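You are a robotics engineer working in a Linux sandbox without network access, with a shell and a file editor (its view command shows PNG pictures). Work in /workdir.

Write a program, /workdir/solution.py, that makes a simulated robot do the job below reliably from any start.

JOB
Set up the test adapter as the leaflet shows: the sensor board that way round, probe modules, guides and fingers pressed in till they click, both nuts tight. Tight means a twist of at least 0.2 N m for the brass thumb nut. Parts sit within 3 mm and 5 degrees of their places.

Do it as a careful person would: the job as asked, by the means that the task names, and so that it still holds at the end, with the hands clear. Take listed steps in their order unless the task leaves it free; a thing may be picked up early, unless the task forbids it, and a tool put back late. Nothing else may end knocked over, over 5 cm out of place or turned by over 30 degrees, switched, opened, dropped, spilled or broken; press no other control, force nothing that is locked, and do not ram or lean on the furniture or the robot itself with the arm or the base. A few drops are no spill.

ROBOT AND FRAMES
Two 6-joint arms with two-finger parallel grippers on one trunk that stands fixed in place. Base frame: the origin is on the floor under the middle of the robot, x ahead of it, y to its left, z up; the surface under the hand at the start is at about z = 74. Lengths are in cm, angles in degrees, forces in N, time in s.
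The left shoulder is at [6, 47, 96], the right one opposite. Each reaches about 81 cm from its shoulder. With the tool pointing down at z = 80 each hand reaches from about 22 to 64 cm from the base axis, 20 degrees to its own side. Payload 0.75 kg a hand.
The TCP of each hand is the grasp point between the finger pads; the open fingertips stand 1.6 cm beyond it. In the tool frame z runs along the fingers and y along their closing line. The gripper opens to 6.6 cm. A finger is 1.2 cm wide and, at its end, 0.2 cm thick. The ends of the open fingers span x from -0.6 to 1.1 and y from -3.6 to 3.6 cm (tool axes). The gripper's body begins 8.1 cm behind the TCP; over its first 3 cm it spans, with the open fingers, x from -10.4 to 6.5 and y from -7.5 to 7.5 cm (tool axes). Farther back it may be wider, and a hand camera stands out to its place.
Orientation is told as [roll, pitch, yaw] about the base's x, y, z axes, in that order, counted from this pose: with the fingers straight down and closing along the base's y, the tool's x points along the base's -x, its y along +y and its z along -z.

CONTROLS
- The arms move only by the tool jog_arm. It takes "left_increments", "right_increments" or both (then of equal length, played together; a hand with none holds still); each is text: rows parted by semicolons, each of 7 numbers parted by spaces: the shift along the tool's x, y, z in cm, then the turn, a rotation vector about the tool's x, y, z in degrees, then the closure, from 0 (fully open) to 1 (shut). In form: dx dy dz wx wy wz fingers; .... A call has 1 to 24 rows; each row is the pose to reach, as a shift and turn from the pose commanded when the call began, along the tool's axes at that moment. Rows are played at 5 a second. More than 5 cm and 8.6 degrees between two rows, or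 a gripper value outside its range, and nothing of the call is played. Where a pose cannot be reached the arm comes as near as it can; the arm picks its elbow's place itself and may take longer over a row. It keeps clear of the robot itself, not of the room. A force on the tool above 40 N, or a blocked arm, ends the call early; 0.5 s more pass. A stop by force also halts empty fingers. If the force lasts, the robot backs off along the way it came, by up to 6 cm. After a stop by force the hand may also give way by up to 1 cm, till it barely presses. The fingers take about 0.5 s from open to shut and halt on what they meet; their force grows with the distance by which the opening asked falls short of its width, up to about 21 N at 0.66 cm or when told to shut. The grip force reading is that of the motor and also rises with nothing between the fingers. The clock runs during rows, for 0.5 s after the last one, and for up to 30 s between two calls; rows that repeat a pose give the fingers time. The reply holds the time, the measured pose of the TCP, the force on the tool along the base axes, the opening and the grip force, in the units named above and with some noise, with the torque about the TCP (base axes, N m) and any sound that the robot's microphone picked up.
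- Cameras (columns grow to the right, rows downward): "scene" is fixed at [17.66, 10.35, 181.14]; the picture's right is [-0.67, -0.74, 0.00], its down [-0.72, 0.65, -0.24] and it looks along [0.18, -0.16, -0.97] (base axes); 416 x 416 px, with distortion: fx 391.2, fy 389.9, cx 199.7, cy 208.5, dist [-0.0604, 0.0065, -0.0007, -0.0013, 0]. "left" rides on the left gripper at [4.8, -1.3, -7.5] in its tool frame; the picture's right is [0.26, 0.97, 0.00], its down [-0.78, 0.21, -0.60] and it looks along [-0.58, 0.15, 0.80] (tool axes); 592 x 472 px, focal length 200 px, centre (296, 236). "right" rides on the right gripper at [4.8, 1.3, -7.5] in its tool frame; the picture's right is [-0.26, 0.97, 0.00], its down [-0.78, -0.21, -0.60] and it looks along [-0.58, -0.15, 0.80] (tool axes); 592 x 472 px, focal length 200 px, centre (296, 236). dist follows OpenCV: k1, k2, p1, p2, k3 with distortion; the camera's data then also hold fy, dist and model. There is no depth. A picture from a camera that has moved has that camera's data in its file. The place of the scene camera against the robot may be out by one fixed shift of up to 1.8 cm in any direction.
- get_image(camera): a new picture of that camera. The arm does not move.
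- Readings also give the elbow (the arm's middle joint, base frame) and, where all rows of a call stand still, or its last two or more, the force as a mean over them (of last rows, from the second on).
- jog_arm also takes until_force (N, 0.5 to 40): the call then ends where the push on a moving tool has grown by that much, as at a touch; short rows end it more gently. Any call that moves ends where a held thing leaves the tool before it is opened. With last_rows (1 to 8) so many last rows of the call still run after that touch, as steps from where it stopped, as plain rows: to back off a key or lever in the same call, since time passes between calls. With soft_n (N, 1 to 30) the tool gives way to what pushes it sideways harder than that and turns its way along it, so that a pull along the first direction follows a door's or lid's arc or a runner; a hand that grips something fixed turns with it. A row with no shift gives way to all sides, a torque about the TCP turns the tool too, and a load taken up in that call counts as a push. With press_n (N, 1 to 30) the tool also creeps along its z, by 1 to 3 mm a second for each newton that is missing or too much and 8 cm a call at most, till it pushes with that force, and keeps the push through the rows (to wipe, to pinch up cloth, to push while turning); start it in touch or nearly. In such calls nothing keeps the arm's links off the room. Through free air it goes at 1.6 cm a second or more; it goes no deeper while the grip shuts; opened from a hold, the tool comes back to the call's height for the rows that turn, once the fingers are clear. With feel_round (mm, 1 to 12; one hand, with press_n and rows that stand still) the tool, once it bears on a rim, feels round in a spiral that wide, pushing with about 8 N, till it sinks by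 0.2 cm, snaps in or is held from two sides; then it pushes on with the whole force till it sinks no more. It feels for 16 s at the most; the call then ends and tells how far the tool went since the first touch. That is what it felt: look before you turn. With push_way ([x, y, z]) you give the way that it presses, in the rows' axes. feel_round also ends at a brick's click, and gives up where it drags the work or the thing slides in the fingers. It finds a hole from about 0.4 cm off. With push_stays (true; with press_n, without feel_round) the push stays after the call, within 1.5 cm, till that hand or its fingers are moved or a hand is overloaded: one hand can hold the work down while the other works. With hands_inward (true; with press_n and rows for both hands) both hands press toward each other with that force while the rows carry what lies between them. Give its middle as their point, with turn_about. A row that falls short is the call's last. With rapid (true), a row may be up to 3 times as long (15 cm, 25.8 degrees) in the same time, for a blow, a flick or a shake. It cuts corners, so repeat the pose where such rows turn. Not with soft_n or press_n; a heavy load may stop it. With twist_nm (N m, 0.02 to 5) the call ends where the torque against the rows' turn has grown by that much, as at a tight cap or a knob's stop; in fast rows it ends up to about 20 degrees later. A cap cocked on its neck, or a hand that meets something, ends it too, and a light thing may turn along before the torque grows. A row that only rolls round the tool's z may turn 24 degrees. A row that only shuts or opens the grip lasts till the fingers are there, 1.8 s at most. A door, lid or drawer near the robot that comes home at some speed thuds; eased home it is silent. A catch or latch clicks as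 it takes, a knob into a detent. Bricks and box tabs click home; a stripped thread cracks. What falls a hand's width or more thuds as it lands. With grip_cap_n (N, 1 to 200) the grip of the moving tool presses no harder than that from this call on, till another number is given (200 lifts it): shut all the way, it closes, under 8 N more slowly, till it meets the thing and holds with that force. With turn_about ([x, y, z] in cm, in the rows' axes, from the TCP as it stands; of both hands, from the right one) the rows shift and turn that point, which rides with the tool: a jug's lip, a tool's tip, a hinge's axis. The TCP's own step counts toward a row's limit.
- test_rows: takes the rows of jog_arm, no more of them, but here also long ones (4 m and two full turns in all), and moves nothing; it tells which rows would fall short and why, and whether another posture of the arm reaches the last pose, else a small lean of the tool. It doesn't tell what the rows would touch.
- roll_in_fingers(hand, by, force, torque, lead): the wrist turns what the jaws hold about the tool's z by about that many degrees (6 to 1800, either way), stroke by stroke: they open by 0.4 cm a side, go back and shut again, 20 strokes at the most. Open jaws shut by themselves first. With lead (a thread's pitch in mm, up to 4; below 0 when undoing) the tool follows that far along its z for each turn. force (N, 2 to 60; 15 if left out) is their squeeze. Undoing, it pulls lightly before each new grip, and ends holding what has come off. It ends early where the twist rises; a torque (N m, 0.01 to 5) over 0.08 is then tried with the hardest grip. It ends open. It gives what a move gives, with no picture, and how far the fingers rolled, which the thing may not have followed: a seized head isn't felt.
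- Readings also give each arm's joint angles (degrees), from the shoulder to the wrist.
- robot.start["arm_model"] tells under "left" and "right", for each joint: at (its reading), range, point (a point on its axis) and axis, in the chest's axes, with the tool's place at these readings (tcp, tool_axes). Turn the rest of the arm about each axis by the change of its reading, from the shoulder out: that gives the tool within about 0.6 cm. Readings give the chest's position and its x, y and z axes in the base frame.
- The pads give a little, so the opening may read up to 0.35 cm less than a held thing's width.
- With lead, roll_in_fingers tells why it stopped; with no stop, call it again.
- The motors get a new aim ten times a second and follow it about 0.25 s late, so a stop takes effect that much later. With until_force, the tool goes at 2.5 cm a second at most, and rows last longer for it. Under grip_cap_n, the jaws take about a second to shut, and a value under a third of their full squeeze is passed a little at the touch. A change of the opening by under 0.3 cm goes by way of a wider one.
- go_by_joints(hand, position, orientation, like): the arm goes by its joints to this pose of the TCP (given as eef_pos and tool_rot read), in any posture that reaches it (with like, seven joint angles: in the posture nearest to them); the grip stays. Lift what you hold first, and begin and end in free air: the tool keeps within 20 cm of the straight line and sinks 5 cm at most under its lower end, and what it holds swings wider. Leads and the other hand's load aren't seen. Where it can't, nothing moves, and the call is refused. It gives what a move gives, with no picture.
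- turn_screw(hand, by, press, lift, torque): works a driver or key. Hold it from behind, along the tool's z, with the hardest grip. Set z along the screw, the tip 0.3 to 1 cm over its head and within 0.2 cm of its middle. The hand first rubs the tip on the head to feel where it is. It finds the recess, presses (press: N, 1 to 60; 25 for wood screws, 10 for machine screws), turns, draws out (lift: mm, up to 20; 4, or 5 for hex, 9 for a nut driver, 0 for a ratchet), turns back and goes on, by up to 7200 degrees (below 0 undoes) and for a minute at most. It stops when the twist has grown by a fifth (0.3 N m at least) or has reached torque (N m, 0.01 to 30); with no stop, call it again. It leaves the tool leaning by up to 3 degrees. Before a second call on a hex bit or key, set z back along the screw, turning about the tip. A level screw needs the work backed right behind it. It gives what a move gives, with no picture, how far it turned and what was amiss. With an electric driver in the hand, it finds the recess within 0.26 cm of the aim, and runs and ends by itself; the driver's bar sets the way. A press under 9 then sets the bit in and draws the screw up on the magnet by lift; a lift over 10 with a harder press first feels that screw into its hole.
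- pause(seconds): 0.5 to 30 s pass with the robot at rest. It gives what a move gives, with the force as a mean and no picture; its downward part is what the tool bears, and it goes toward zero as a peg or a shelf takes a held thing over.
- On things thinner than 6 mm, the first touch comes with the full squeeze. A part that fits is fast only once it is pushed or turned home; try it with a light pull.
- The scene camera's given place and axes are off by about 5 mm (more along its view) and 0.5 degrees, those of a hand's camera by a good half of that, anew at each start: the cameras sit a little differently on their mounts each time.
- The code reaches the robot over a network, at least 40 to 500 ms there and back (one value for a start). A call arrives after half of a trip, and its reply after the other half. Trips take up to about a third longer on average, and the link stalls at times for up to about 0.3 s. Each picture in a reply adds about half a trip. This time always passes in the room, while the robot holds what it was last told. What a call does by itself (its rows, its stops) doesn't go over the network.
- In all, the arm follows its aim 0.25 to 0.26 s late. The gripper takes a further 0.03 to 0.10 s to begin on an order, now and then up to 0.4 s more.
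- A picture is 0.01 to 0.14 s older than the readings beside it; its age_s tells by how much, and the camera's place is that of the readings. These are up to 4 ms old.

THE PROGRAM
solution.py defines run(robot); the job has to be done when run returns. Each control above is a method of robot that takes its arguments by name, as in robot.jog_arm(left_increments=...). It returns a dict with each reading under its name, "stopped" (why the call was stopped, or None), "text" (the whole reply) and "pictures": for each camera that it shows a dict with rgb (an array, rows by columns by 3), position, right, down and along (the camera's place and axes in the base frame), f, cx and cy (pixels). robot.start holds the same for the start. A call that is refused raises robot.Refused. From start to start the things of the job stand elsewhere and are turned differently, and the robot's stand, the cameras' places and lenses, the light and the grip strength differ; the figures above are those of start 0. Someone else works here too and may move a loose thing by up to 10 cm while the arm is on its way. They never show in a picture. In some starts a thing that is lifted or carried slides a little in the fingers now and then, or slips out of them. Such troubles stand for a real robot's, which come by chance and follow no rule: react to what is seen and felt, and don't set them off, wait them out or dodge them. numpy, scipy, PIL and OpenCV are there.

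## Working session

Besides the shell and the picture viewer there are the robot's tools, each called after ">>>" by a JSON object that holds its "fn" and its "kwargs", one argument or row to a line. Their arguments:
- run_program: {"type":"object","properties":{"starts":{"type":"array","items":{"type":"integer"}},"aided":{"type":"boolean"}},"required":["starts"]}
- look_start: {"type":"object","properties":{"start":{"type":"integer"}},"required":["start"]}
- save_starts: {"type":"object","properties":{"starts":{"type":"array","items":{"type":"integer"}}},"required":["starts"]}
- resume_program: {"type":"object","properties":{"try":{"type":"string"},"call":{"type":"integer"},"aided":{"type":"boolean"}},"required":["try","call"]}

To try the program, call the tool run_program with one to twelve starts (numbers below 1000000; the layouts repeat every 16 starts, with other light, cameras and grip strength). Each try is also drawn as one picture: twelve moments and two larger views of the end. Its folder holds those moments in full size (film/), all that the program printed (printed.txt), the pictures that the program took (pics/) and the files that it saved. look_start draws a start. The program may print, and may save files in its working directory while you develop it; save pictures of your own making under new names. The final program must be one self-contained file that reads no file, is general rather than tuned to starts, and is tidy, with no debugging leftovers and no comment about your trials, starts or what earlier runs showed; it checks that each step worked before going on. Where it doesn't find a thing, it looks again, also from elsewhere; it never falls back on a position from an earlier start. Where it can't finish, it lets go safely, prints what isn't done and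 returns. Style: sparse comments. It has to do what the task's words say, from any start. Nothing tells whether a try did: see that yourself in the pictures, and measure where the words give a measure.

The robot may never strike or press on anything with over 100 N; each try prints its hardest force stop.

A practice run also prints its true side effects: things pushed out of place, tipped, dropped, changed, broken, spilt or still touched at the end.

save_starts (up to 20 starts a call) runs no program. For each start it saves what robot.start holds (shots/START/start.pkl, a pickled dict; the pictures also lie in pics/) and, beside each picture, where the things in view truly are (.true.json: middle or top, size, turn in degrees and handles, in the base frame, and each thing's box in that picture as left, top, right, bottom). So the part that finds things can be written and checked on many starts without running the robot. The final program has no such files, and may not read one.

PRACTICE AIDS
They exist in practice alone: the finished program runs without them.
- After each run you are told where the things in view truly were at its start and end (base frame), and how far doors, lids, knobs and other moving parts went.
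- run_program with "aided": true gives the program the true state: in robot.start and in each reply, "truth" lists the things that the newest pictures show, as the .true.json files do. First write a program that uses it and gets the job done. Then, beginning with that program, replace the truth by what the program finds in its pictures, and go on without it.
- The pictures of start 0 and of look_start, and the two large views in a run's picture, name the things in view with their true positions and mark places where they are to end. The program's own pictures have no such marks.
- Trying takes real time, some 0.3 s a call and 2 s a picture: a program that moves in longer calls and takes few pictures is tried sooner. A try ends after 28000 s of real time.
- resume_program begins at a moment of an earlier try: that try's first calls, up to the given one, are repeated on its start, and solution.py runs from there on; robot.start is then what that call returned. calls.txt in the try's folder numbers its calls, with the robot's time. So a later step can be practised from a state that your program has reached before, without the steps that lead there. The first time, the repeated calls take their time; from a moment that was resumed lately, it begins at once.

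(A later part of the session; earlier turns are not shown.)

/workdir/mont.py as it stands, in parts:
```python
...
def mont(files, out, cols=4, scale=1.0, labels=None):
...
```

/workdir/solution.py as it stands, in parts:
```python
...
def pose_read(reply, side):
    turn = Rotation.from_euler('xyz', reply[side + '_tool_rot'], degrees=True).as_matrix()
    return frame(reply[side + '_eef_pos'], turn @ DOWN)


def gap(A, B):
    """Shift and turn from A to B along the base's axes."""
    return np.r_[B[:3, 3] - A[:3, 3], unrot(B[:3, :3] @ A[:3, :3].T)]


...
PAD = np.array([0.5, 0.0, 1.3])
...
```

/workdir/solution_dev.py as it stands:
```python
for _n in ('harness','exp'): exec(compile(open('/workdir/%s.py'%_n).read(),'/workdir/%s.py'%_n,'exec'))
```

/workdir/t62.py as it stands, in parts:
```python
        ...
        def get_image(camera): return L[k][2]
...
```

View /workdir/runs/063_start1009/film.png

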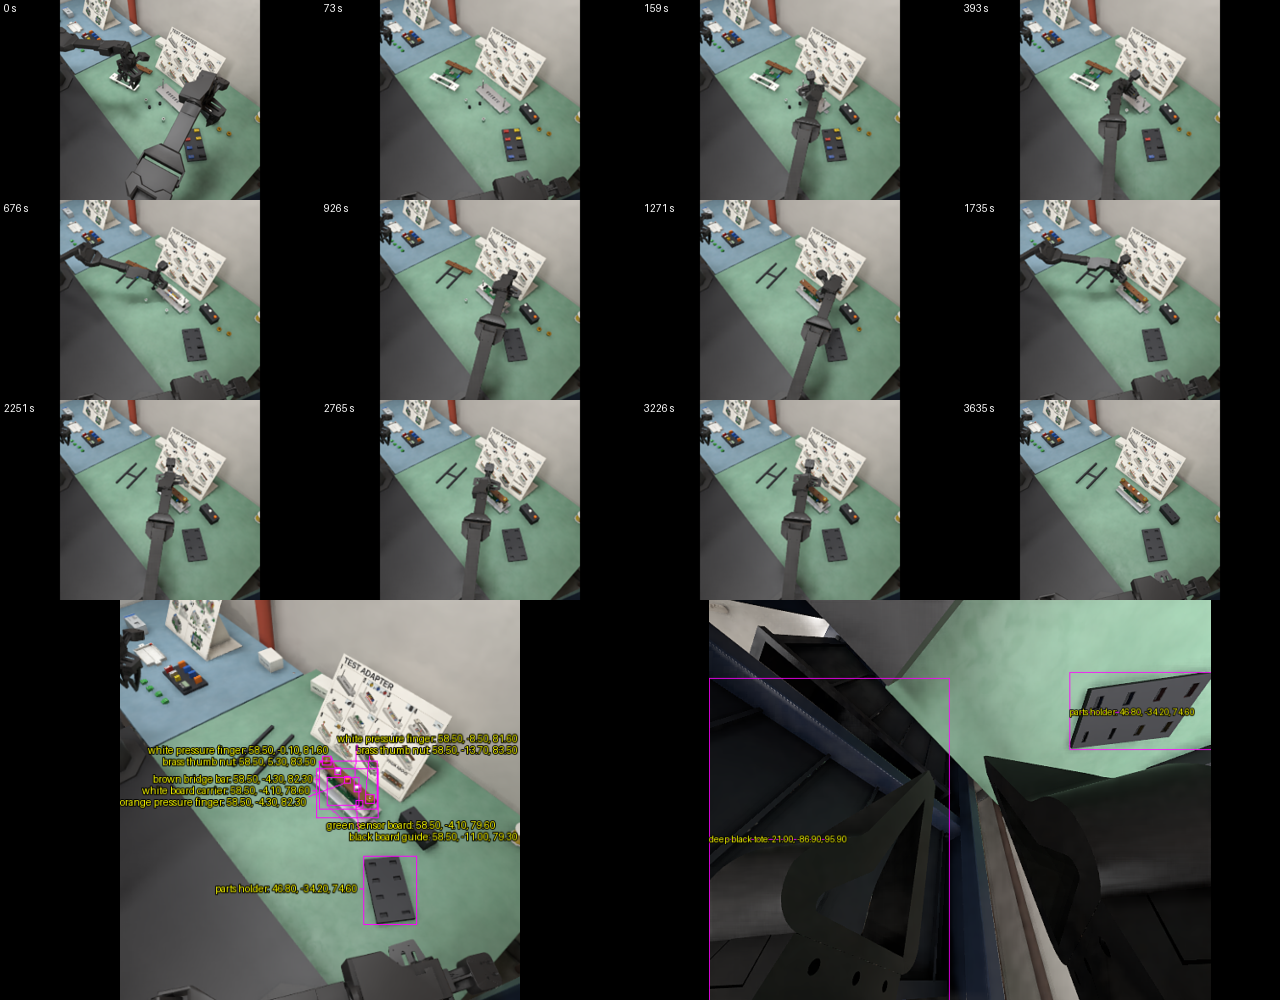

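```bash
cd /workdir; ls runs/063_start1009/pics | sed -n '1,6p;200,260p' | tr '\n' ' '; echo; awk '$2>1600 && $2<2150' runs/063_start1009/calls.txt | awk '{printf "%s:%s:%s ", $1,int($2),substr($4,1,3)}'; cat mont.py
```

```text
000_left.json 000_left.png 000_right.json 000_right.png 000_scene.json 000_scene.png 1779_right.png 179_right.json 179_right.png 1800_right.json 1800_right.png 1805_right.json 1805_right.png 1811_right.json 1811_right.png 1813_right.json 1813_right.png 1820_right.json 1820_right.png 1851_right.json 1851_right.png 1854_right.json 1854_right.png 1873_right.json 1873_right.png 1876_right.json 1876_right.png 1895_right.json 1895_right.png 1898_right.json 1898_right.png 1917_right.json 1917_right.png 1922_right.json 1922_right.png 1928_right.json 1928_right.png 1930_right.json 1930_right.png 1936_right.json 1936_right.png 194_right.json 194_right.png 1968_right.json 1968_right.png 1971_right.json 1971_right.png 1994_right.json 1994_right.png 1997_right.json 1997_right.png 2016_right.json 2016_right.png 2019_right.json 2019_right.png 202_right.json 202_right.png 2042_right.json 2042_right.png 2047_right.json 2047_right.png 2055_right.json 2055_right.png 2057_right.json 2057_right.png 2065_right.json 2065_right.png 
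818:1603:jog 819:1607:jog 820:1611:jog 821:1615:jog 822:1615:get 823:1619:jog 824:1623:jog 825:1627:jog 826:1631:jog 827:1635:jog 828:1639:jog 829:1639:get 830:1644:jog 831:1648:jog 832:1652:jog 833:1656:jog 834:1660:jog 835:1664:jog 836:1664:get 837:1668:jog 838:1672:jog 839:1677:jog 840:1681:jog 841:1685:jog 842:1689:jog 843:1689:get 844:1693:jog 845:1697:jog 846:1697:get 847:1700:jog 848:1701:jog 849:1702:jog 850:1703:jog 851:1704:jog 852:1706:jog 853:1710:jog 854:1710:get 855:1712:jog 856:1713:jog 857:1715:jog 858:1716:jog 859:1717:jog 860:1718:jog 861:1722:jog 862:1723:get 863:1725:jog 864:1726:jog 865:1727:jog 866:1728:jog 867:1729:jog 868:1731:jog 869:1735:jog 870:1735:get 871:1737:jog 872:1738:jog 873:1739:jog 874:1740:jog 875:1741:jog 876:1743:jog 877:1747:jog 878:1747:get 879:1749:jog 880:1750:jog 881:1751:jog 882:1753:jog 883:1754:jog 884:1756:jog 885:1760:jog 886:1760:get 887:1762:jog 888:1763:jog 889:1764:jog 890:1765:jog 891:1766:jog 892:1768:jog 893:1772:jog 894:1772:get 895:1774:jog 896:1775:jog 897:1776:jog 898:1778:jog 899:1779:jog 900:1780:jog 901:1784:jog 902:1785:get 903:1787:jog 904:1788:jog 905:1789:jog 906:1790:jog 907:1791:jog 908:1793:jog 909:1797:jog 910:1797:get 911:1799:jog 912:1800:jog 913:1801:jog 914:1802:jog 915:1803:jog 916:1805:jog 917:1809:jog 918:1809:get 919:1812:jog 920:1813:jog 921:1814:jog 922:1815:jog 923:1817:jog 924:1818:jog 925:1824:jog 926:1829:jog 927:1829:get 928:1831:jog 929:1833:jog 930:1835:jog 931:1837:jog 932:1839:jog 933:1839:get 934:1843:jog 935:1844:get 936:1846:jog 937:1848:jog 938:1851:jog 939:1852:jog 940:1855:jog 941:1855:get 942:1857:jog 943:1859:jog 944:1860:jog 945:1861:jog 946:1862:jog 947:1863:jog 948:1864:jog 949:1865:jog 950:1866:jog 951:1867:jog 952:1868:jog 953:1869:jog 954:1870:jog 955:1871:jog 956:1873:jog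 957:1874:jog 958:1875:jog 959:1876:jog 960:1877:jog 961:1878:jog 962:1879:jog 963:1880:jog 964:1881:jog 965:1882:jog 966:1883:jog 967:1884:jog 968:1885:jog 969:1886:jog 970:1888:jog 971:1889:jog 972:1889:get 973:1891:jog 974:1894:jog 975:1894:get 976:1896:jog 977:1899:jog 978:1901:jog 979:1904:jog 980:1906:jog 981:1907:jog 982:1908:jog 983:1909:jog 984:1910:jog 985:1911:jog 986:1912:jog 987:1913:jog 988:1914:jog 989:1915:jog 990:1916:jog 991:1917:jog 992:1918:jog 993:1919:jog 994:1921:jog 995:1922:jog 996:1922:get 997:1924:jog 998:1926:jog 999:1926:get 1000:1929:jog 1001:1932:jog 1002:1933:jog 1003:1934:jog 1004:1935:jog 1005:1936:jog 1006:1937:jog 1007:1938:jog 1008:1939:jog 1009:1940:jog 1010:1941:jog 1011:1942:jog 1012:1943:jog 1013:1944:jog 1014:1945:jog 1015:1946:jog 1016:1948:jog 1017:1949:jog 1018:1949:get 1019:1951:jog 1020:1953:jog 1021:1953:get 1022:1956:jog 1023:1959:jog 1024:1960:jog 1025:1961:jog 1026:1962:jog 1027:1963:jog 1028:1964:jog 1029:1965:jog 1030:1966:jog 1031:1967:jog 1032:1968:jog 1033:1969:jog 1034:1970:jog 1035:1971:jog 1036:1972:jog 1037:1973:jog 1038:1975:jog 1039:1976:jog 1040:1977:get 1041:1979:pau 1042:1980:jog 1043:1981:jog 1044:1983:jog 1045:1983:get 1046:1985:jog 1047:1988:jog 1048:1990:jog 1049:1991:jog 1050:1993:jog 1051:1993:get 1052:1995:jog 1053:1995:get 1054:1997:jog 1055:2000:jog 1056:2001:jog 1057:2004:jog 1058:2005:jog 1059:2006:jog 1060:2006:get 1061:2008:jog 1062:2010:jog 1063:2011:jog 1064:2012:jog 1065:2013:jog 1066:2014:jog 1067:2015:jog 1068:2016:jog 1069:2017:jog 1070:2018:jog 1071:2019:jog 1072:2020:jog 1073:2021:jog 1074:2023:jog 1075:2024:jog 1076:2025:jog 1077:2027:jog 1078:2028:jog 1079:2029:jog 1080:2030:jog 1081:2032:jog 1082:2032:get 1083:2034:jog 1084:2036:jog 1085:2036:get 1086:2039:jog 1087:2041:jog 1088:2044:jog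 1089:2046:jog 1090:2048:jog 1091:2050:jog 1092:2052:jog 1093:2053:jog 1094:2054:jog 1095:2055:jog 1096:2056:jog 1097:2057:jog 1098:2058:jog 1099:2059:jog 1100:2060:jog 1101:2061:jog 1102:2062:jog 1103:2063:jog 1104:2064:jog 1105:2065:jog 1106:2067:jog 1107:2068:jog 1108:2068:get 1109:2070:jog 1110:2072:jog 1111:2072:get 1112:2075:jog 1113:2077:jog 1114:2079:jog 1115:2081:jog 1116:2083:jog 1117:2086:jog 1118:2087:jog 1119:2088:jog 1120:2089:jog 1121:2090:jog 1122:2091:jog 1123:2092:jog 1124:2093:jog 1125:2094:jog 1126:2095:jog 1127:2096:jog 1128:2097:jog 1129:2098:jog 1130:2099:jog 1131:2100:jog 1132:2102:jog 1133:2103:jog 1134:2104:get 1135:2105:jog 1136:2107:jog 1137:2108:get 1138:2110:jog 1139:2113:jog 1140:2115:jog 1141:2117:jog 1142:2119:jog 1143:2121:jog 1144:2124:jog 1145:2126:jog 1146:2127:jog 1147:2128:jog 1148:2129:jog 1149:2130:jog 1150:2131:jog 1151:2132:jog 1152:2133:jog 1153:2134:jog 1154:2135:jog 1155:2136:jog 1156:2137:jog 1157:2139:jog 1158:2140:jog 1159:2141:jog 1160:2143:jog 1161:2144:jog 1162:2144:get 1163:2146:pau 1164:2147:jog 1165:2148:jog import sys, cv2, numpy as np
def mont(files, out, cols=4, scale=1.0, labels=None):
    ims=[cv2.imread(f) if isinstance(f,str) else f for f in files]
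    ims=[cv2.resize(i,None,fx=scale,fy=scale,interpolation=cv2.INTER_CUBIC) for i in ims]
    h=max(i.shape[0] for i in ims); w=max(i.shape[1] for i in ims)
    rows=(len(ims)+cols-1)//cols
    M=np.zeros((rows*h,cols*w,3),np.uint8)
    for k,i in enumerate(ims):
        r,c=divmod(k,cols); M[r*h:r*h+i.shape[0],c*w:c*w+i.shape[1]]=i
        l=labels[k] if labels else (files[k].split('/')[-1] if isinstance(files[k],str) else str(k))
        cv2.putText(M,str(l),(c*w+3,r*h+14),0,0.45,(0,255,255),1)
    cv2.imwrite(out,M)
if __name__=='__main__':
    mont(sys.argv[4:],sys.argv[1],int(sys.argv[2]),float(sys.argv[3]))
```

```bash
cd /workdir; python3 - <<'E'
import glob,cv2,re
from mont import mont
fs=sorted(glob.glob('runs/063_start1009/pics/*_right.png')+glob.glob('runs/063_start1009/pics/*_left.png'),key=lambda f:int(f.split('/')[-1].split('_')[0]))
n=[int(f.split('/')[-1].split('_')[0]) for f in fs]
print([k for k in n if k>900])
sel=[f for f,k in zip(fs,n) if k in (941,972,975,996,1040,1051,1053,1060)]
mont([cv2.imread(f)[130:400,130:460] for f in sel],'v/a.png',4,1.2,[f.split('/')[-1] for f in sel])
E
```

```text
[902, 909, 912, 920, 928, 937, 945, 953, 961, 969, 977, 985, 995, 1001, 1003, 1009, 1040, 1043, 1064, 1068, 1087, 1090, 1109, 1114, 1120, 1122, 1129, 1152, 1155, 1178, 1181, 1204, 1207, 1233, 1238, 1244, 1246, 1256, 1287, 1290, 1309, 1312, 1332, 1335, 1356, 1361, 1367, 1369, 1373, 1404, 1407, 1433, 1436, 1457, 1460, 1481, 1486, 1492, 1494, 1500, 1532, 1535, 1554, 1557, 1576, 1579, 1598, 1603, 1612, 1614, 1627, 1638, 1649, 1662, 1673, 1686, 1692, 1724, 1727, 1752, 1755, 1776, 1779, 1800, 1805, 1811, 1813, 1820, 1851, 1854, 1873, 1876, 1895, 1898, 1917, 1922, 1928, 1930, 1936, 1968, 1971, 1994, 1997, 2016, 2019, 2042, 2047, 2055, 2057, 2065, 2096, 2099, 2120, 2123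, 2148, 2151, 2174, 2179, 2185, 2187, 2198, 2229, 2232, 2251, 2254, 2279, 2306, 2312, 2314, 2323, 2332, 2335, 2341, 2343, 2349, 2356]
```

View /workdir/v/a.png

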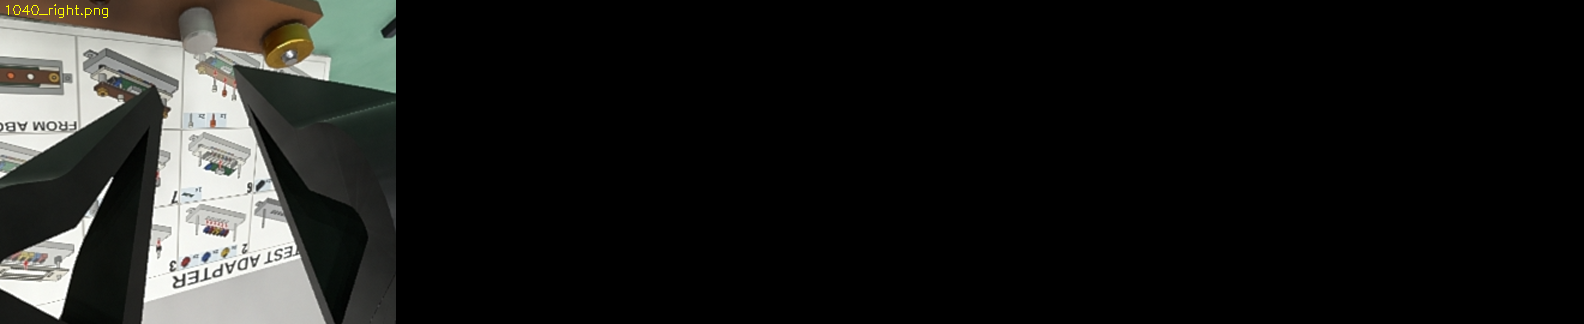

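```bash
cd /workdir; python3 - <<'E'
import glob,cv2,re
from mont import mont
sel=[glob.glob('runs/063_start1009/pics/%d_*.png'%k)[0] for k in (1009,1040,1043,1064,1109,1120,1129,1152,2229,2254,2279,2306)]
mont([cv2.imread(f)[60:300,170:450] for f in sel],'v/a.png',4,1.4,[f.split('/')[-1] for f in sel])
E
```

```text
(no output)
```

View /workdir/v/a.png

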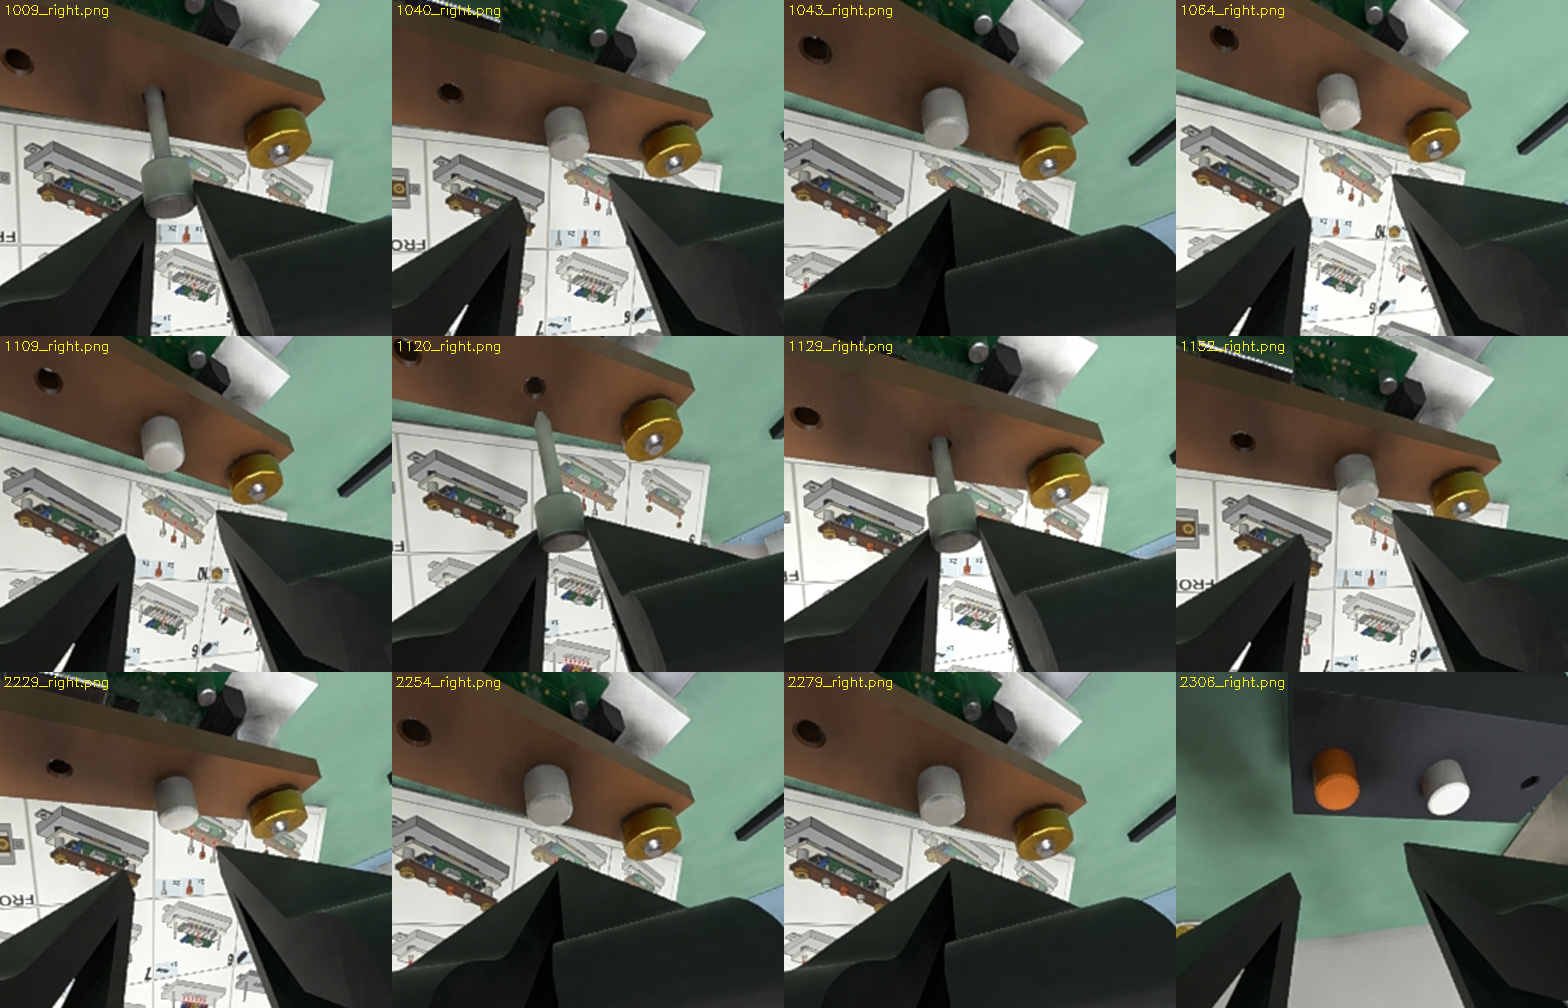

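```bash
cd /workdir; awk '$1>2090' runs/063_start1009/calls.txt | awk '{printf "%s:%s:%s ", $1,int($2),substr($4,1,3)}'; echo; grep -n "heard\|snap" src/c_arm.py; grep -n "def push" -A22 src/c_arm.py; grep -h "<<" runs/06[01]_*/out.txt | sed 's/<< [0-9]* //' | sed 's/[0-9.]\+/N/g' | sort | uniq -c | sort -rn | head -20 | cut -c1-250
```

```text
2091:3365:jog 2092:3366:jog 2093:3368:jog 2094:3369:jog 2095:3369:get 2096:3371:pau 2097:3373:jog 2098:3374:jog 2099:3376:jog 2100:3376:get 2101:3378:jog 2102:3380:jog 2103:3383:jog 2104:3384:jog 2105:3386:jog 2106:3387:get 2107:3389:jog 2108:3389:get 2109:3391:jog 2110:3393:jog 2111:3395:jog 2112:3397:jog 2113:3398:jog 2114:3400:jog 2115:3402:jog 2116:3404:jog 2117:3406:jog 2118:3406:get 2119:3408:jog 2120:3410:jog 2121:3411:jog 2122:3412:jog 2123:3413:jog 2124:3414:jog 2125:3415:jog 2126:3416:jog 2127:3417:jog 2128:3418:jog 2129:3419:jog 2130:3421:jog 2131:3422:jog 2132:3423:jog 2133:3425:jog 2134:3426:jog 2135:3427:jog 2136:3428:jog 2137:3429:jog 2138:3430:jog 2139:3431:jog 2140:3432:jog 2141:3433:jog 2142:3434:jog 2143:3435:jog 2144:3436:jog 2145:3437:jog 2146:3438:jog 2147:3439:jog 2148:3441:jog 2149:3441:get 2150:3443:jog 2151:3446:jog 2152:3446:get 2153:3449:jog 2154:3451:jog 2155:3452:jog 2156:3453:jog 2157:3454:jog 2158:3455:jog 2159:3456:jog 2160:3457:jog 2161:3458:jog 2162:3459:jog 2163:3460:jog 2164:3461:jog 2165:3463:jog 2166:3464:jog 2167:3465:jog 2168:3466:jog 2169:3468:jog 2170:3469:jog 2171:3469:get 2172:3471:jog 2173:3473:jog 2174:3473:get 2175:3475:jog 2176:3477:jog 2177:3479:jog 2178:3482:jog 2179:3484:jog 2180:3487:jog 2181:3488:jog 2182:3489:jog 2183:3490:jog 2184:3491:jog 2185:3492:jog 2186:3493:jog 2187:3494:jog 2188:3495:jog 2189:3496:jog 2190:3497:jog 2191:3498:jog 2192:3499:jog 2193:3500:jog 2194:3501:jog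 2195:3503:jog 2196:3504:jog 2197:3505:jog 2198:3508:jog 2199:3508:get 2200:3511:jog 2201:3513:jog 2202:3515:jog 2203:3518:jog 2204:3520:jog 2205:3522:jog 2206:3524:jog 2207:3526:jog 2208:3527:jog 2209:3528:jog 2210:3529:jog 2211:3530:jog 2212:3531:jog 2213:3532:jog 2214:3533:jog 2215:3534:jog 2216:3536:jog 2217:3537:jog 2218:3538:jog 2219:3539:jog 2220:3540:jog 2221:3541:jog 2222:3543:jog 2223:3544:jog 2224:3545:jog 2225:3548:jog 2226:3549:get 2227:3551:jog 2228:3553:jog 2229:3555:jog 2230:3556:jog 2231:3558:jog 2232:3558:get 2233:3563:jog 2234:3563:get 2235:3565:jog 2236:3566:jog 2237:3568:jog 2238:3570:jog 2239:3572:jog 2240:3574:jog 2241:3576:jog 2242:3576:get 2243:3578:jog 2244:3579:jog 2245:3580:jog 2246:3581:jog 2247:3582:jog 2248:3583:jog 2249:3585:jog 2250:3587:jog 2251:3587:get 2252:3589:jog 2253:3592:jog 2254:3592:get 2255:3594:jog 2256:3596:jog 2257:3598:jog 2258:3600:jog 2259:3602:jog 2260:3602:get 2261:3606:jog 2262:3606:get 2263:3609:jog 2264:3611:jog 2265:3612:jog 2266:3614:jog 2267:3616:jog 2268:3616:get 2269:3618:jog 2270:3620:jog 2271:3621:jog 2272:3622:jog 2273:3623:jog 2274:3625:jog 2275:3625:get 2276:3627:pau 2277:3629:jog 2278:3634:jog 
56:    def __init__(self, robot, side, heard):
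57:        self.robot, self.side, self.heard = robot, side, heard
68:        self.heard += re.findall('snap|pop', str(reply.get('heard')))
280:    def push(self, q, down, outward, at):
281-        """Aims beyond the joint angles q so that the hand, held there, bears on a point with that force.
282-
283-        Only the shoulder gives; friction keeps the other joints from wandering.
284-        """
285-        J, force = jacobian(self.side, q + self.errors[:6]), outward * self.outward(self.pose) - down * UP
286-        moment = np.cross(at - self.pose[:3, 3], force)
287-        load = (np.degrees(J[:3].T @ force) + J[3:].T @ moment) / 100 / STIFFNESS
288-        self.lean = np.eye(6)[1]
289-        self.ramp(q + self.offset(q, self.lean) + load, 2)
290-
291-
292-class Rig:
293-    """Learns the joints' offsets, the cameras' mounts and the base plate's place from pictures of the plate."""
294-
295-    def __init__(self, arms, base):
296-        self.arms = arms
297-        own = np.r_[0.5, 0.5, 0.5, 3.5, 3.5, 3.5, 0.3, 0.3, 0.35, 0.25, 0.25, 0.25]
298-        self.state = np.r_[np.zeros(24), base[:3, 3], yaw_of(base)]
299-        self.cov = np.diag(np.r_[own, own, 1.2, 1.2, 0.03, 2.5] ** 2)
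300-
301-    def base(self, state=None):
302-        state = self.state if state is None else state
    254    jog_arm None heard: snap
      9    jog_arm None right hand out of reach, approached as far as the arm can: row N (row N: the arm would meet the robot's body; short by N cm and N degrees)
      8    jog_arm None heard: pop
      5    jog_arm stopped in row N (left hand): the held thing left the tool; the commanded pose is now the measured one stopped in row N (left hand): the held thing left the tool; the commanded pose is now the measured one
      4    jog_arm stopped in row N (right hand): the held thing left the tool; the commanded pose is now the measured one stopped in row N (right hand): the held thing left the tool; the commanded pose is now the measured one
      1    jog_arm None right hand out of reach, approached as far as the arm can: row N (row N: the arm is stretched; short by N cm and N degrees)
      1    jog_arm None right hand out of reach, approached as far as the arm can: row N (row N: joint N at its end (N is at the shoulder); short by N cm and N degrees)
```

```bash
cd /workdir; sed -n 50,290p src/c_arm.py; grep -h "heard" runs/0[3-6]*/out.txt | sed 's/.*heard/heard/' | cut -c1-60| sort | uniq -c | sort -rn | head -20
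```

```text
class Arm:
    """One arm. Poses are true ones: the readings with the joints' offsets added.

    Friction leaves each joint a dead band round its aim; lean tells at which end of it the joint rests.
    """

    def __init__(self, robot, side, heard):
        self.robot, self.side, self.heard = robot, side, heard
        self.shoulder = sided(side, frame(SHOULDER))[:3, 3]
        self.nominal = inv(pose_read(robot.start, side)) @ View(robot.start['pictures'][side]).pose
        self.errors = np.zeros(12)
        self.take(robot.start)
        self.aim, self.lean, self.lost = self.q.copy(), np.zeros(6), True
        self.trim, self.closure, self.slope = np.zeros((2, 6)), 0.0, UP

    def take(self, reply):
        self.fuse(np.delete(reply[self.side + '_joint angles'], 2).astype(float), pose_read(reply, self.side))
        self.width = float(reply[self.side + '_width'])
        self.heard += re.findall('snap|pop', str(reply.get('heard')))
        self.reply = reply

    def fuse(self, q, T):
        weight = 1 / np.r_[[0.015] * 3, [0.05] * 3]
        A = np.vstack([jacobian(self.side, q) * weight[:, None], np.eye(6) / 0.08])
        self.q = q + np.linalg.lstsq(A, np.r_[gap(forward(self.side, q), T) * weight, np.zeros(6)], rcond=None)[0]

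    @property
    def pose(self):
        return forward(self.side, self.q + self.errors[:6])

    def camera(self, errors=None):
        errors = self.errors if errors is None else errors
        return forward(self.side, self.q + errors[:6]) @ nudge(self.nominal, errors[6:])

    def joints(self, T, near=None):
        return joints_for(self.side, T, None if near is None else near + self.errors[:6]) - self.errors[:6]

    def view_of(self, picture):
        view = View(picture)
        self.fuse(self.q, view.pose @ inv(self.nominal))
        view.pose = nudge(self.nominal, self.errors[6:])
        mask = np.zeros_like(view.free)
        for part in (BLADE, KNUCKLE, SLIDE):
            for sign in (-1, 1):
                outline = np.clip(view.project(on_finger(part, self.width, sign)), -5000, 5000)
                cv2.fillConvexPoly(mask, cv2.convexHull(np.rint(outline).astype(np.int32)), 1)
        view.free[cv2.dilate(mask, np.ones((7, 7), np.uint8)) > 0] = 0
        view.pose = self.camera()
        return view

    def look(self):
        return self.view_of(self.robot.get_image(camera=self.side)['pictures'][self.side])

    def silhouette(self, view):
        """The pixels of another camera's view that this arm may cover."""
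        mask = np.zeros_like(view.free)
        hand = apply(self.pose, [(0, 0, -HAND), (-9, 0, -11), (2, 0, -8), (0, 0, -3)])
        chain = np.vstack([self.shoulder - 15 * UP, self.shoulder, self.reply[self.side + '_elbow'], hand])
        for point in apply(inv(view.pose), np.linspace(chain[:-1], chain[1:], 8).reshape(-1, 3)):
            if point[2] > 10:
                cv2.circle(mask, tuple(int(v) for v in view.pixels(point)), int(9.5 * view.focal[0] / point[2]), 1, -1)
        return mask

    def band(self, q):
        """Middle and half width of each joint's dead band, which follow the arm's weight."""
        J = jacobian(self.side, q)
        elbow = 30.6 * np.sin(np.radians(q[1] + 11.2))
        wrist = norm(wrist_of(self.side, forward(self.side, q))[:2])
        sag = 0.12 + 0.02 * elbow + 0.0112 * wrist + 0.25 * max(-J[2, 4], 0)
        middle = np.array([0, -sag, -0.42, 1.1 * J[2, 3], 0.4 * J[2, 4], 0])
        return middle, np.array([0.13, 0.1 + 0.68 * sag, 0.4, 0.15, 0.19, 0.14])

    def send(self, aims):
        """Plays joint aims in one call; returns whether it ran to its end."""
        start = forward(self.side, self.aim)
        rows = ';'.join(' '.join('%.4f' % v for v in np.r_[between(start, forward(self.side, q)), self.closure])
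                        for q in aims)
        reply = self.robot.jog_arm(**{self.side + '_increments': rows})
        self.aim = np.array(aims[-1])
        self.take(reply)
        if reply['stopped'] or 'out of reach' in reply['text']:
            self.aim, self.lean, self.lost = self.q + self.band(self.q)[0], np.zeros(6), True
            return False
        return True

    def play(self, aims):
        """Sends the aims in as many rows and calls as the limits ask for."""
        rows, last = [], self.aim
        for q in aims:
            step = gap(forward(self.side, last), forward(self.side, q))
            n = int(max(norm(step[:3]) / 4.5, norm(step[3:]) / 7.8, np.abs(q - last).max() / 12)) + 1
            rows += [last + (q - last) * k / n for k in range(1, n + 1)]
            last = q
        rows += 3 * [last] * bool(last[2] < 36)  # a nearly straight arm takes longer to settle
        for part in np.array_split(np.array(rows), -(-len(rows) // 24)):
            if not self.send(part):
                raise Halt(str(self.reply['stopped'] or 'the %s hand fell short' % self.side).split(';')[0])

    def regain(self):
        """Makes the commanded pose known again; the hand must be in free air."""
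        aim = self.q + self.band(self.q)[0]
        aim[2] = max(aim[2], LIMITS[2, 0] + 4)
        T = forward(self.side, aim)
        turn = Rotation.from_matrix(T[:3, :3] @ DOWN).as_euler('xyz', degrees=True)
        try:
            self.take(self.robot.go_by_joints(hand=self.side, position=T[:3, 3].tolist(), orientation=turn.tolist(),
                                              like=np.insert(aim, 2, 0).tolist()))
        except self.robot.Refused:
            return
        self.aim, self.lean, self.lost = aim, np.zeros(6), False

    def offset(self, q, lean):
        """How far the aim must lie from q for the joints to come to rest there from that side."""
        middle, half = self.band(q)
        return middle + 0.95 * half * lean + (self.trim[0] * (1 - lean) + self.trim[1] * (1 + lean)) / 2

    def follow(self, path, width=None):
        """Moves along joint angles, taking up each joint's dead band."""
        if self.lost:
            self.regain()
        aims, last, path = [], self.q, np.array(path)
        if width is not None:
            self.closure, aims = float(np.clip(1 - width / OPEN, 0, 1)), [self.aim] * 2
        for k, q in enumerate(path):
            ahead = path[min(k + 1, len(path) - 1):] - last
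            first = ahead[(np.abs(ahead) > 0.06).argmax(0), np.arange(6)]
            lean = np.where(np.abs(first) > 0.06, np.sign(first), self.lean)
            if k == 0 and (lean != self.lean)[:3].any():
                aims.append(last + 0.9 * self.offset(last, lean) + 0.1 * self.offset(last, self.lean))
            aims.append(q + self.offset(q, lean))
            self.lean, last = lean, q
        self.play(aims)

    def outward(self, T):
        return unit(np.r_[T[:2, 3] - self.shoulder[:2], 0])

    def slope_at(self, T):
        """A way up from T, per cm of height, along which the elbow keeps turning to one side."""
        out, q = self.outward(T), self.joints(T, self.q)
        up, near = ((self.joints(shifted(T, 0.3 * way), q) - q)[2] / 0.3 for way in (UP, -out))
        lean = max(0.0, 0.055 + (up + 0.2) / max(near, 0.5))
        if lean > 0.22 or q[2] < 33:
            lean = np.clip(-0.055 + (up - 0.2) / max(near, 0.5), -0.22, 0)
        return UP + lean * out

    def rise(self, T, height):
        """Goes to a place over T from which every joint comes down to it from one definite side."""
        low = self.joints(T, self.q)
        step = self.joints(shifted(T, height * self.slope), low) - low
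        goal = low + np.where(np.abs(step) < 0.3, np.where(step < -0.15, -0.3, 0.3), step)
        self.follow([self.q + (goal - self.q) * t for t in (0.35, 0.7, 0.9, 1.0)])

    def land(self, T):
        """Comes down the slope to T in free air; what each joint then lacks teaches the trim."""
        height, start = max(self.pose[2, 3] - T[2, 3], 0.1), self.q
        heights = np.linspace(height, 0, int(height / 0.25) + 2)
        line = np.array([self.joints(shifted(T, h * self.slope), start) for h in heights])
        aside = np.clip((heights / height - 0.4) / 0.6, 0, 1)[:, None] * (start - line[0])
        self.follow(np.clip(line + aside, np.minimum(start, line[-1]), np.maximum(start, line[-1]))[1:])
        for j in np.flatnonzero(np.abs(line[-1] - start) > 0.12):
            side, lack = int(self.lean[j] > 0), np.clip(line[-1, j] - self.q[j], -0.35, 0.35)
            self.trim[side, j] = np.clip(self.trim[side, j] + 0.4 * lack, -0.6, 0.6)

    def hover(self, T, point, height, tolerance):
        """Lands over T, anew till that point of the tool lies on the slope down to it; returns how high it then is."""
        self.slope = self.slope_at(shifted(T, (height / 2 + 0.5) * UP))
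        for k in range(4):
            self.rise(shifted(T, height * self.slope), 1.6)
            self.land(shifted(T, height * self.slope))
            off = apply(self.pose, point) - apply(T, point)
            dbg('   hover', off - off[2] * self.slope * [1, 1, 0], 'slant %.2f' % (self.slope @ self.outward(T)), self.reply[self.side + '_ft_force'][2])
            if norm(off - off[2] * self.slope) < tolerance + 0.02 * k:
                break
        return off[2]

    def slide(self, depth):
        """Goes on down the slope after a landing, with the joints' friction as it is."""
        step = self.joints(shifted(self.pose, -depth * self.slope), self.q) - self.q
        self.ramp(self.aim + step, int(abs(depth) / 0.25) + 1)

    def straight(self, step, pace):
        """Joint angles along a straight line, easing out."""
        A, q, path = self.pose, self.q, []
        n = int(max(norm(step[:3]) / pace, norm(step[3:]) / 4) * 1.4) + 2
        for t in np.sin(np.arange(1, n + 1) / n * np.pi / 2):
            q = self.joints(frame(A[:3, 3] + t * step[:3], rot(t * step[3:]) @ A[:3, :3]), q)
            q[2] = max(q[2], LIMITS[2, 0] - 2)
            path.append(q)
        return path

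    def course(self, q0, q1, places, pace=3.5, turning=(0.0, 1.0)):
        """Joint angles that lead the TCP through the places while the wrist's joints turn evenly."""
        places = np.array(places)
        lengths = np.r_[0, np.cumsum(np.linalg.norm(np.diff(places, axis=0), axis=1) + 1e-6)]
        turn = np.abs(q1 - q0).max() / (turning[1] - turning[0])
        n = int(max(lengths[-1] / pace, turn / 7) * 1.25) + 3
        offsets, path, q = self.errors[:6], [], q0 + self.errors[:6]
        for s in np.arange(1, n) / n:
            t = s - 0.1 * np.sin(2 * np.pi * s)
            place = np.array([np.interp(t * lengths[-1], lengths, places[:, i]) for i in range(3)])
            q = np.r_[q[:3], (q0 + offsets + np.interp(t, turning, (0, 1)) * (q1 - q0))[3:]]
            for _ in range(12):
                wrist = wrist_of(self.side, frame(place, forward(self.side, q)[:3, :3]))
                wrist[:2] *= min(1.0, np.sqrt(max(60.15 ** 2 - wrist[2] ** 2, 1)) / norm(wrist[:2]))
                q[:3] += 0.7 * (arm_joints(wrist) - q[:3])
            path.append(q - offsets)
        return path + [q1]

    def move(self, T, pace=2.5):
        step = gap(self.pose, T)
        if norm(step[3:]) > 12:
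            self.follow(self.course(self.q, self.joints(T, self.q), [self.pose[:3, 3], T[:3, 3]], pace))
        else:
            self.follow(self.straight(step, pace))

    def way(self, T, height):
        """Joint angles that lead up to that height, across and down to T."""
        here, there = self.pose[:3, 3], T[:3, 3]
        top = [np.r_[p[:2], max(height, p[2])] for p in (here, there)]
        lengths = np.array([top[0][2] - here[2], norm(top[1] - top[0]), top[1][2] - there[2]]) + 0.5
        turning = np.cumsum(lengths)[:2] / lengths.sum() + np.array([-0.3, 0.3]) * lengths[[0, 2]] / lengths.sum()
        return self.course(self.q, self.joints(T), [here, *top, there], turning=turning)

    def fingers(self, width, rows=3):
        self.closure = float(np.clip(1 - width / OPEN, 0, 1))
        self.send([self.aim] * rows)

    def ramp(self, aim, rows=3):
        self.play([self.aim + (aim - self.aim) * k / rows for k in range(1, rows + 1)])

    def push(self, q, down, outward, at):
        """Aims beyond the joint angles q so that the hand, held there, bears on a point with that force.

        Only the shoulder gives; friction keeps the other joints from wandering.
        """
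        J, force = jacobian(self.side, q + self.errors[:6]), outward * self.outward(self.pose) - down * UP
        moment = np.cross(at - self.pose[:3, 3], force)
        load = (np.degrees(J[:3].T @ force) + J[3:].T @ moment) / 100 / STIFFNESS
        self.lean = np.eye(6)[1]
        self.ramp(q + self.offset(q, self.lean) + load, 2)

    916 heard: snap
     27 heard: pop
     13 heard: thud
      2 heard: pop | stopped in row 5 (right hand): the force on the
      1 heard: thud, thud
      1 heard: thud | stopped in row 4 (left hand): the held thing l
      1 heard: thud | stopped in row 20 (right hand): the held thing
      1 heard: pop, pop
```

```bash
cd /workdir; cp solution_dev.py solution.py; cat > exp.py <<'E'
def run(robot):
    robot=Spy(robot); last=[robot.start]
    print(robot.start['text'][:900])
    P0=pose_read(robot.start,'right')
    def step(tag,d=(0,0,0),w=(0,0,0),g=1,n=2):
        R=pose_read(last[0],'right')[:3,:3]
        rows=';'.join(' '.join('%.4f'%v for v in np.r_[R.T@np.array(d,float)*k/n,R.T@np.array(w,float)*k/n,g]) for k in range(1,n+1))
        r=last[0]=robot.jog_arm(right_increments=rows,turn_about=PAD.tolist())
        print(tag,gap(P0,pose_read(r,'right')),r['right_ft_force'],r['right_width'],r.get('heard'),r['stopped'])
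    def look():
        r=robot.get_image(camera='right'); print(r.get('heard'),[(t['name'],t['centre'],t.get('tilt'),t.get('yaw')) for t in r['truth'] if any(k in t['name'] for k in('finger','board','bar','module'))])
    look()
    for k in range(9):
        step('down',(0,0,-.2))
        if last[0]['right_ft_force'][2]>16: break
    look()
    for d in ((0,.4,0),(0,-.4,0),(0,-.4,0),(0,.4,0),(.4,0,0),(-.4,0,0),(-.4,0,0),(.4,0,0)): step('side %s'%(d,),d)
    look()
    for w in ((4,0,0),(-4,0,0),(-4,0,0),(4,0,0),(0,4,0),(0,-4,0),(0,-4,0),(0,4,0)): step('tilt %s'%(w,),w=w)
    look()
    for k in range(5):
        step('down',(0,0,-.25))
        if last[0]['right_ft_force'][2]>28: break
    look()
    for k in range(10): step('up',(0,0,.4))
    look()
E
```

```text
(no output)
```

>>> {"fn": "resume_program", "kwargs": {
  "try": "063_start1009",
  "call": 943,
  "aided": true
}}

```text
start 1009: the program ran to its end; ended at 1901 s after 46 calls; force stops 0; side effects: ta finger0 is still touched; picture: runs/064_start1009/film.png
truly, at the start (base frame, cm): white board carrier middle [42.4, 26.4, 75.8], turned -72.0 degrees; brown bridge bar middle [58.3, 31.7, 75.7], turned -72.0 degrees; short black sleeve middle [43.1, -0.3, 74.9], turned -94.0 degrees; tall silver sleeve middle [44.1, 4.3, 75.5], turned -103.0 degrees; short black sleeve middle [49.7, -2.2, 74.9], turned -84.0 degrees; tall silver sleeve middle [43.5, -12.8, 75.5], turned -51.0 degrees; red probe module middle [48.3, -26.5, 76.1], turned -124.0 degrees; blue probe module middle [42.9, -34.4, 76.1], turned -124.0 degrees; yellow probe module middle [53.1, -29.7, 76.1], turned -124.0 degrees; yellow probe module middle [50.4, -33.7, 76.1], turned -124.0 degrees; red probe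 module middle [45.6, -30.4, 76.1], turned -124.0 degrees; blue probe module middle [40.2, -38.3, 76.1], turned -124.0 degrees; black board guide middle [47.7, -37.7, 75.7], turned -124.0 degrees; brass thumb nut middle [64.0, -37.1, 74.7], turned -87.0 degrees; black board guide middle [45.0, -41.6, 75.7], turned -124.0 degrees; brass thumb nut middle [66.0, -42.4, 74.7], turned -124.0 degrees
truly, at the end (base frame, cm): white board carrier middle [58.5, -4.1, 78.6], turned 90.0 degrees; green sensor board middle [57.8, -4.1, 79.8], turned -90.0 degrees; brown bridge bar middle [58.5, -4.2, 82.3], turned 90.0 degrees; short black sleeve middle [58.5, 5.3, 77.1], turned -64.0 degrees; tall silver sleeve middle [58.5, 5.3, 80.3], turned -116.0 degrees; short black sleeve middle [58.6, -13.7, 77.1], turned -107.0 degrees; tall silver sleeve middle [58.5, -13.7, 80.3], turned -64.0 degrees; red probe module middle [58.5, 0.4, 77.2], turned -90.0 degrees; blue probe module middle [58.5, -1.4, 77.2], turned -90.0 degrees; yellow probe module middle [58.5, -5.2, 77.1], turned -90.0 degrees; red probe module middle [58.5, -7.1, 77.1], turned -90.0 degrees; blue probe module middle [58.4, -8.9, 77.2], turned -91.0 degrees; black board guide middle [58.5, 2.7, 79.3], turned -90.0 degrees; brass thumb nut middle [58.5, 5.3, 83.5], turned -139.0 degrees; brass thumb nut middle [58.5, -13.7, 83.5], turned -107.0 degrees; white pressure finger middle [58.5, -0.1, 82.0], turned -99.0 degrees
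, [58.5, -7.1, 77.1], 1, -90.0), ('blue probe module', [58.4, -8.9, 77.2], 1, -91.0), ('black board guide', [58.5, 2.7, 79.3], 0, -91.0), ('black board guide', [58.5, -11.0, 79.4], 0, -90.0)]
down [ 0.41  0.24 -0.59  0.86 -1.47 -0.24] [-10.8, -9.6, 9.8] 1.42 None None
down [ 0.43  0.25 -0.59  0.86 -1.47 -0.24] [1.4, 1.3, 13.2] 1.42 None None
down [ 0.46  0.26 -0.61  0.95 -1.65 -0.34] [-0.2, -0.2, 14.0] 1.42 None None
down [ 0.49  0.27 -0.63  1.07 -1.7  -0.28] [-13.4, -11.6, 17.1] 1.42 None None
down [ 0.52  0.31 -0.68  1.16 -1.88 -0.18] [-1.6, -1.0, 18.8] 1.42 None None
None [('white board carrier', [58.5, -4.1, 78.6], 0, 90.0), ('green sensor board', [57.6, -4.2, 79.8], 7, -90.0), ('brown bridge bar', [58.5, -4.2, 82.3], 0, 90.0), ('red probe module', [58.5, 0.4, 77.2], 5, -90.0), ('blue probe module', [58.5, -1.4, 77.2], 2, -90.0), ('yellow probe module', [58.4, -3.3, 77.1], 2, -91.0), ('yellow probe module', [58.5, -5.2, 77.1], 1, -90.0), ('red probe module', [58.5, -7.1, 77.1], 1, -90.0), ('blue probe module', [58.4, -8.9, 77.2], 1, -91.0), ('black board guide', [58.5, 2.7, 79.3], 0, -91.0), ('black board guide', [58.5, -11.0, 79.4], 0, -90.0)]
up [ 0.51  0.29 -0.67  1.12 -1.79 -0.18] [-11.0, -9.8, 14.0] 1.42 None None
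up [ 0.48  0.29 -0.65  0.9  -1.56 -0.24] [-11.2, -8.3, 10.4] 1.42 None None
up [ 0.45  0.27 -0.65  0.86 -1.47 -0.24] [9.5, 9.1, 9.0] 1.42 None None
up [ 0.4   0.23 -0.64  0.77 -1.29 -0.24] [-2.2, -2.6, 4.5] 1.42 None None
up [ 0.28  0.14 -0.59  0.42 -0.8  -0.3 ] [-8.2, -6.5, 2.2] 1.42 None None
up [ 0.27  0.13 -0.59  0.37 -0.71 -0.3 ] [-2.4, -1.3, 1.9] 1.42 None None
up [ 0.15  0.1  -0.56  0.11 -0.39 -0.26] [-5.7, -4.8, 0.2] 1.42 None None
up [ 0.09  0.08 -0.5  -0.1  -0.16 -0.31] [-2.5, -1.5, -3.0] 1.42 None None
up [ 0.04  0.05 -0.42 -0.24  0.1  -0.21] [-1.4, -1.6, -2.2] 1.42 None None
up [ 0.    0.04 -0.31 -0.36  0.15 -0.27] [6.6, 6.2, -2.3] 1.42 None None
None [('white board carrier', [58.5, -4.1, 78.6], 0, 90.0), ('green sensor board', [57.8, -4.1, 79.8], 6, -90.0), ('brown bridge bar', [58.5, -4.2, 82.3], 0, 90.0), ('red probe module', [58.5, 0.4, 77.2], 5, -90.0), ('blue probe module', [58.5, -1.4, 77.2], 2, -90.0), ('yellow probe module', [58.4, -3.3, 77.1], 2, -91.0), ('yellow probe module', [58.5, -5.2, 77.1], 1, -90.0), ('red probe module', [58.5, -7.1, 77.1], 1, -90.0), ('blue probe module', [58.4, -8.9, 77.2], 1, -91.0), ('black board guide', [58.5, 2.7, 79.3], 0, -90.0), ('black board guide', [58.5, -11.0, 79.4], 0, -90.0)]
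```

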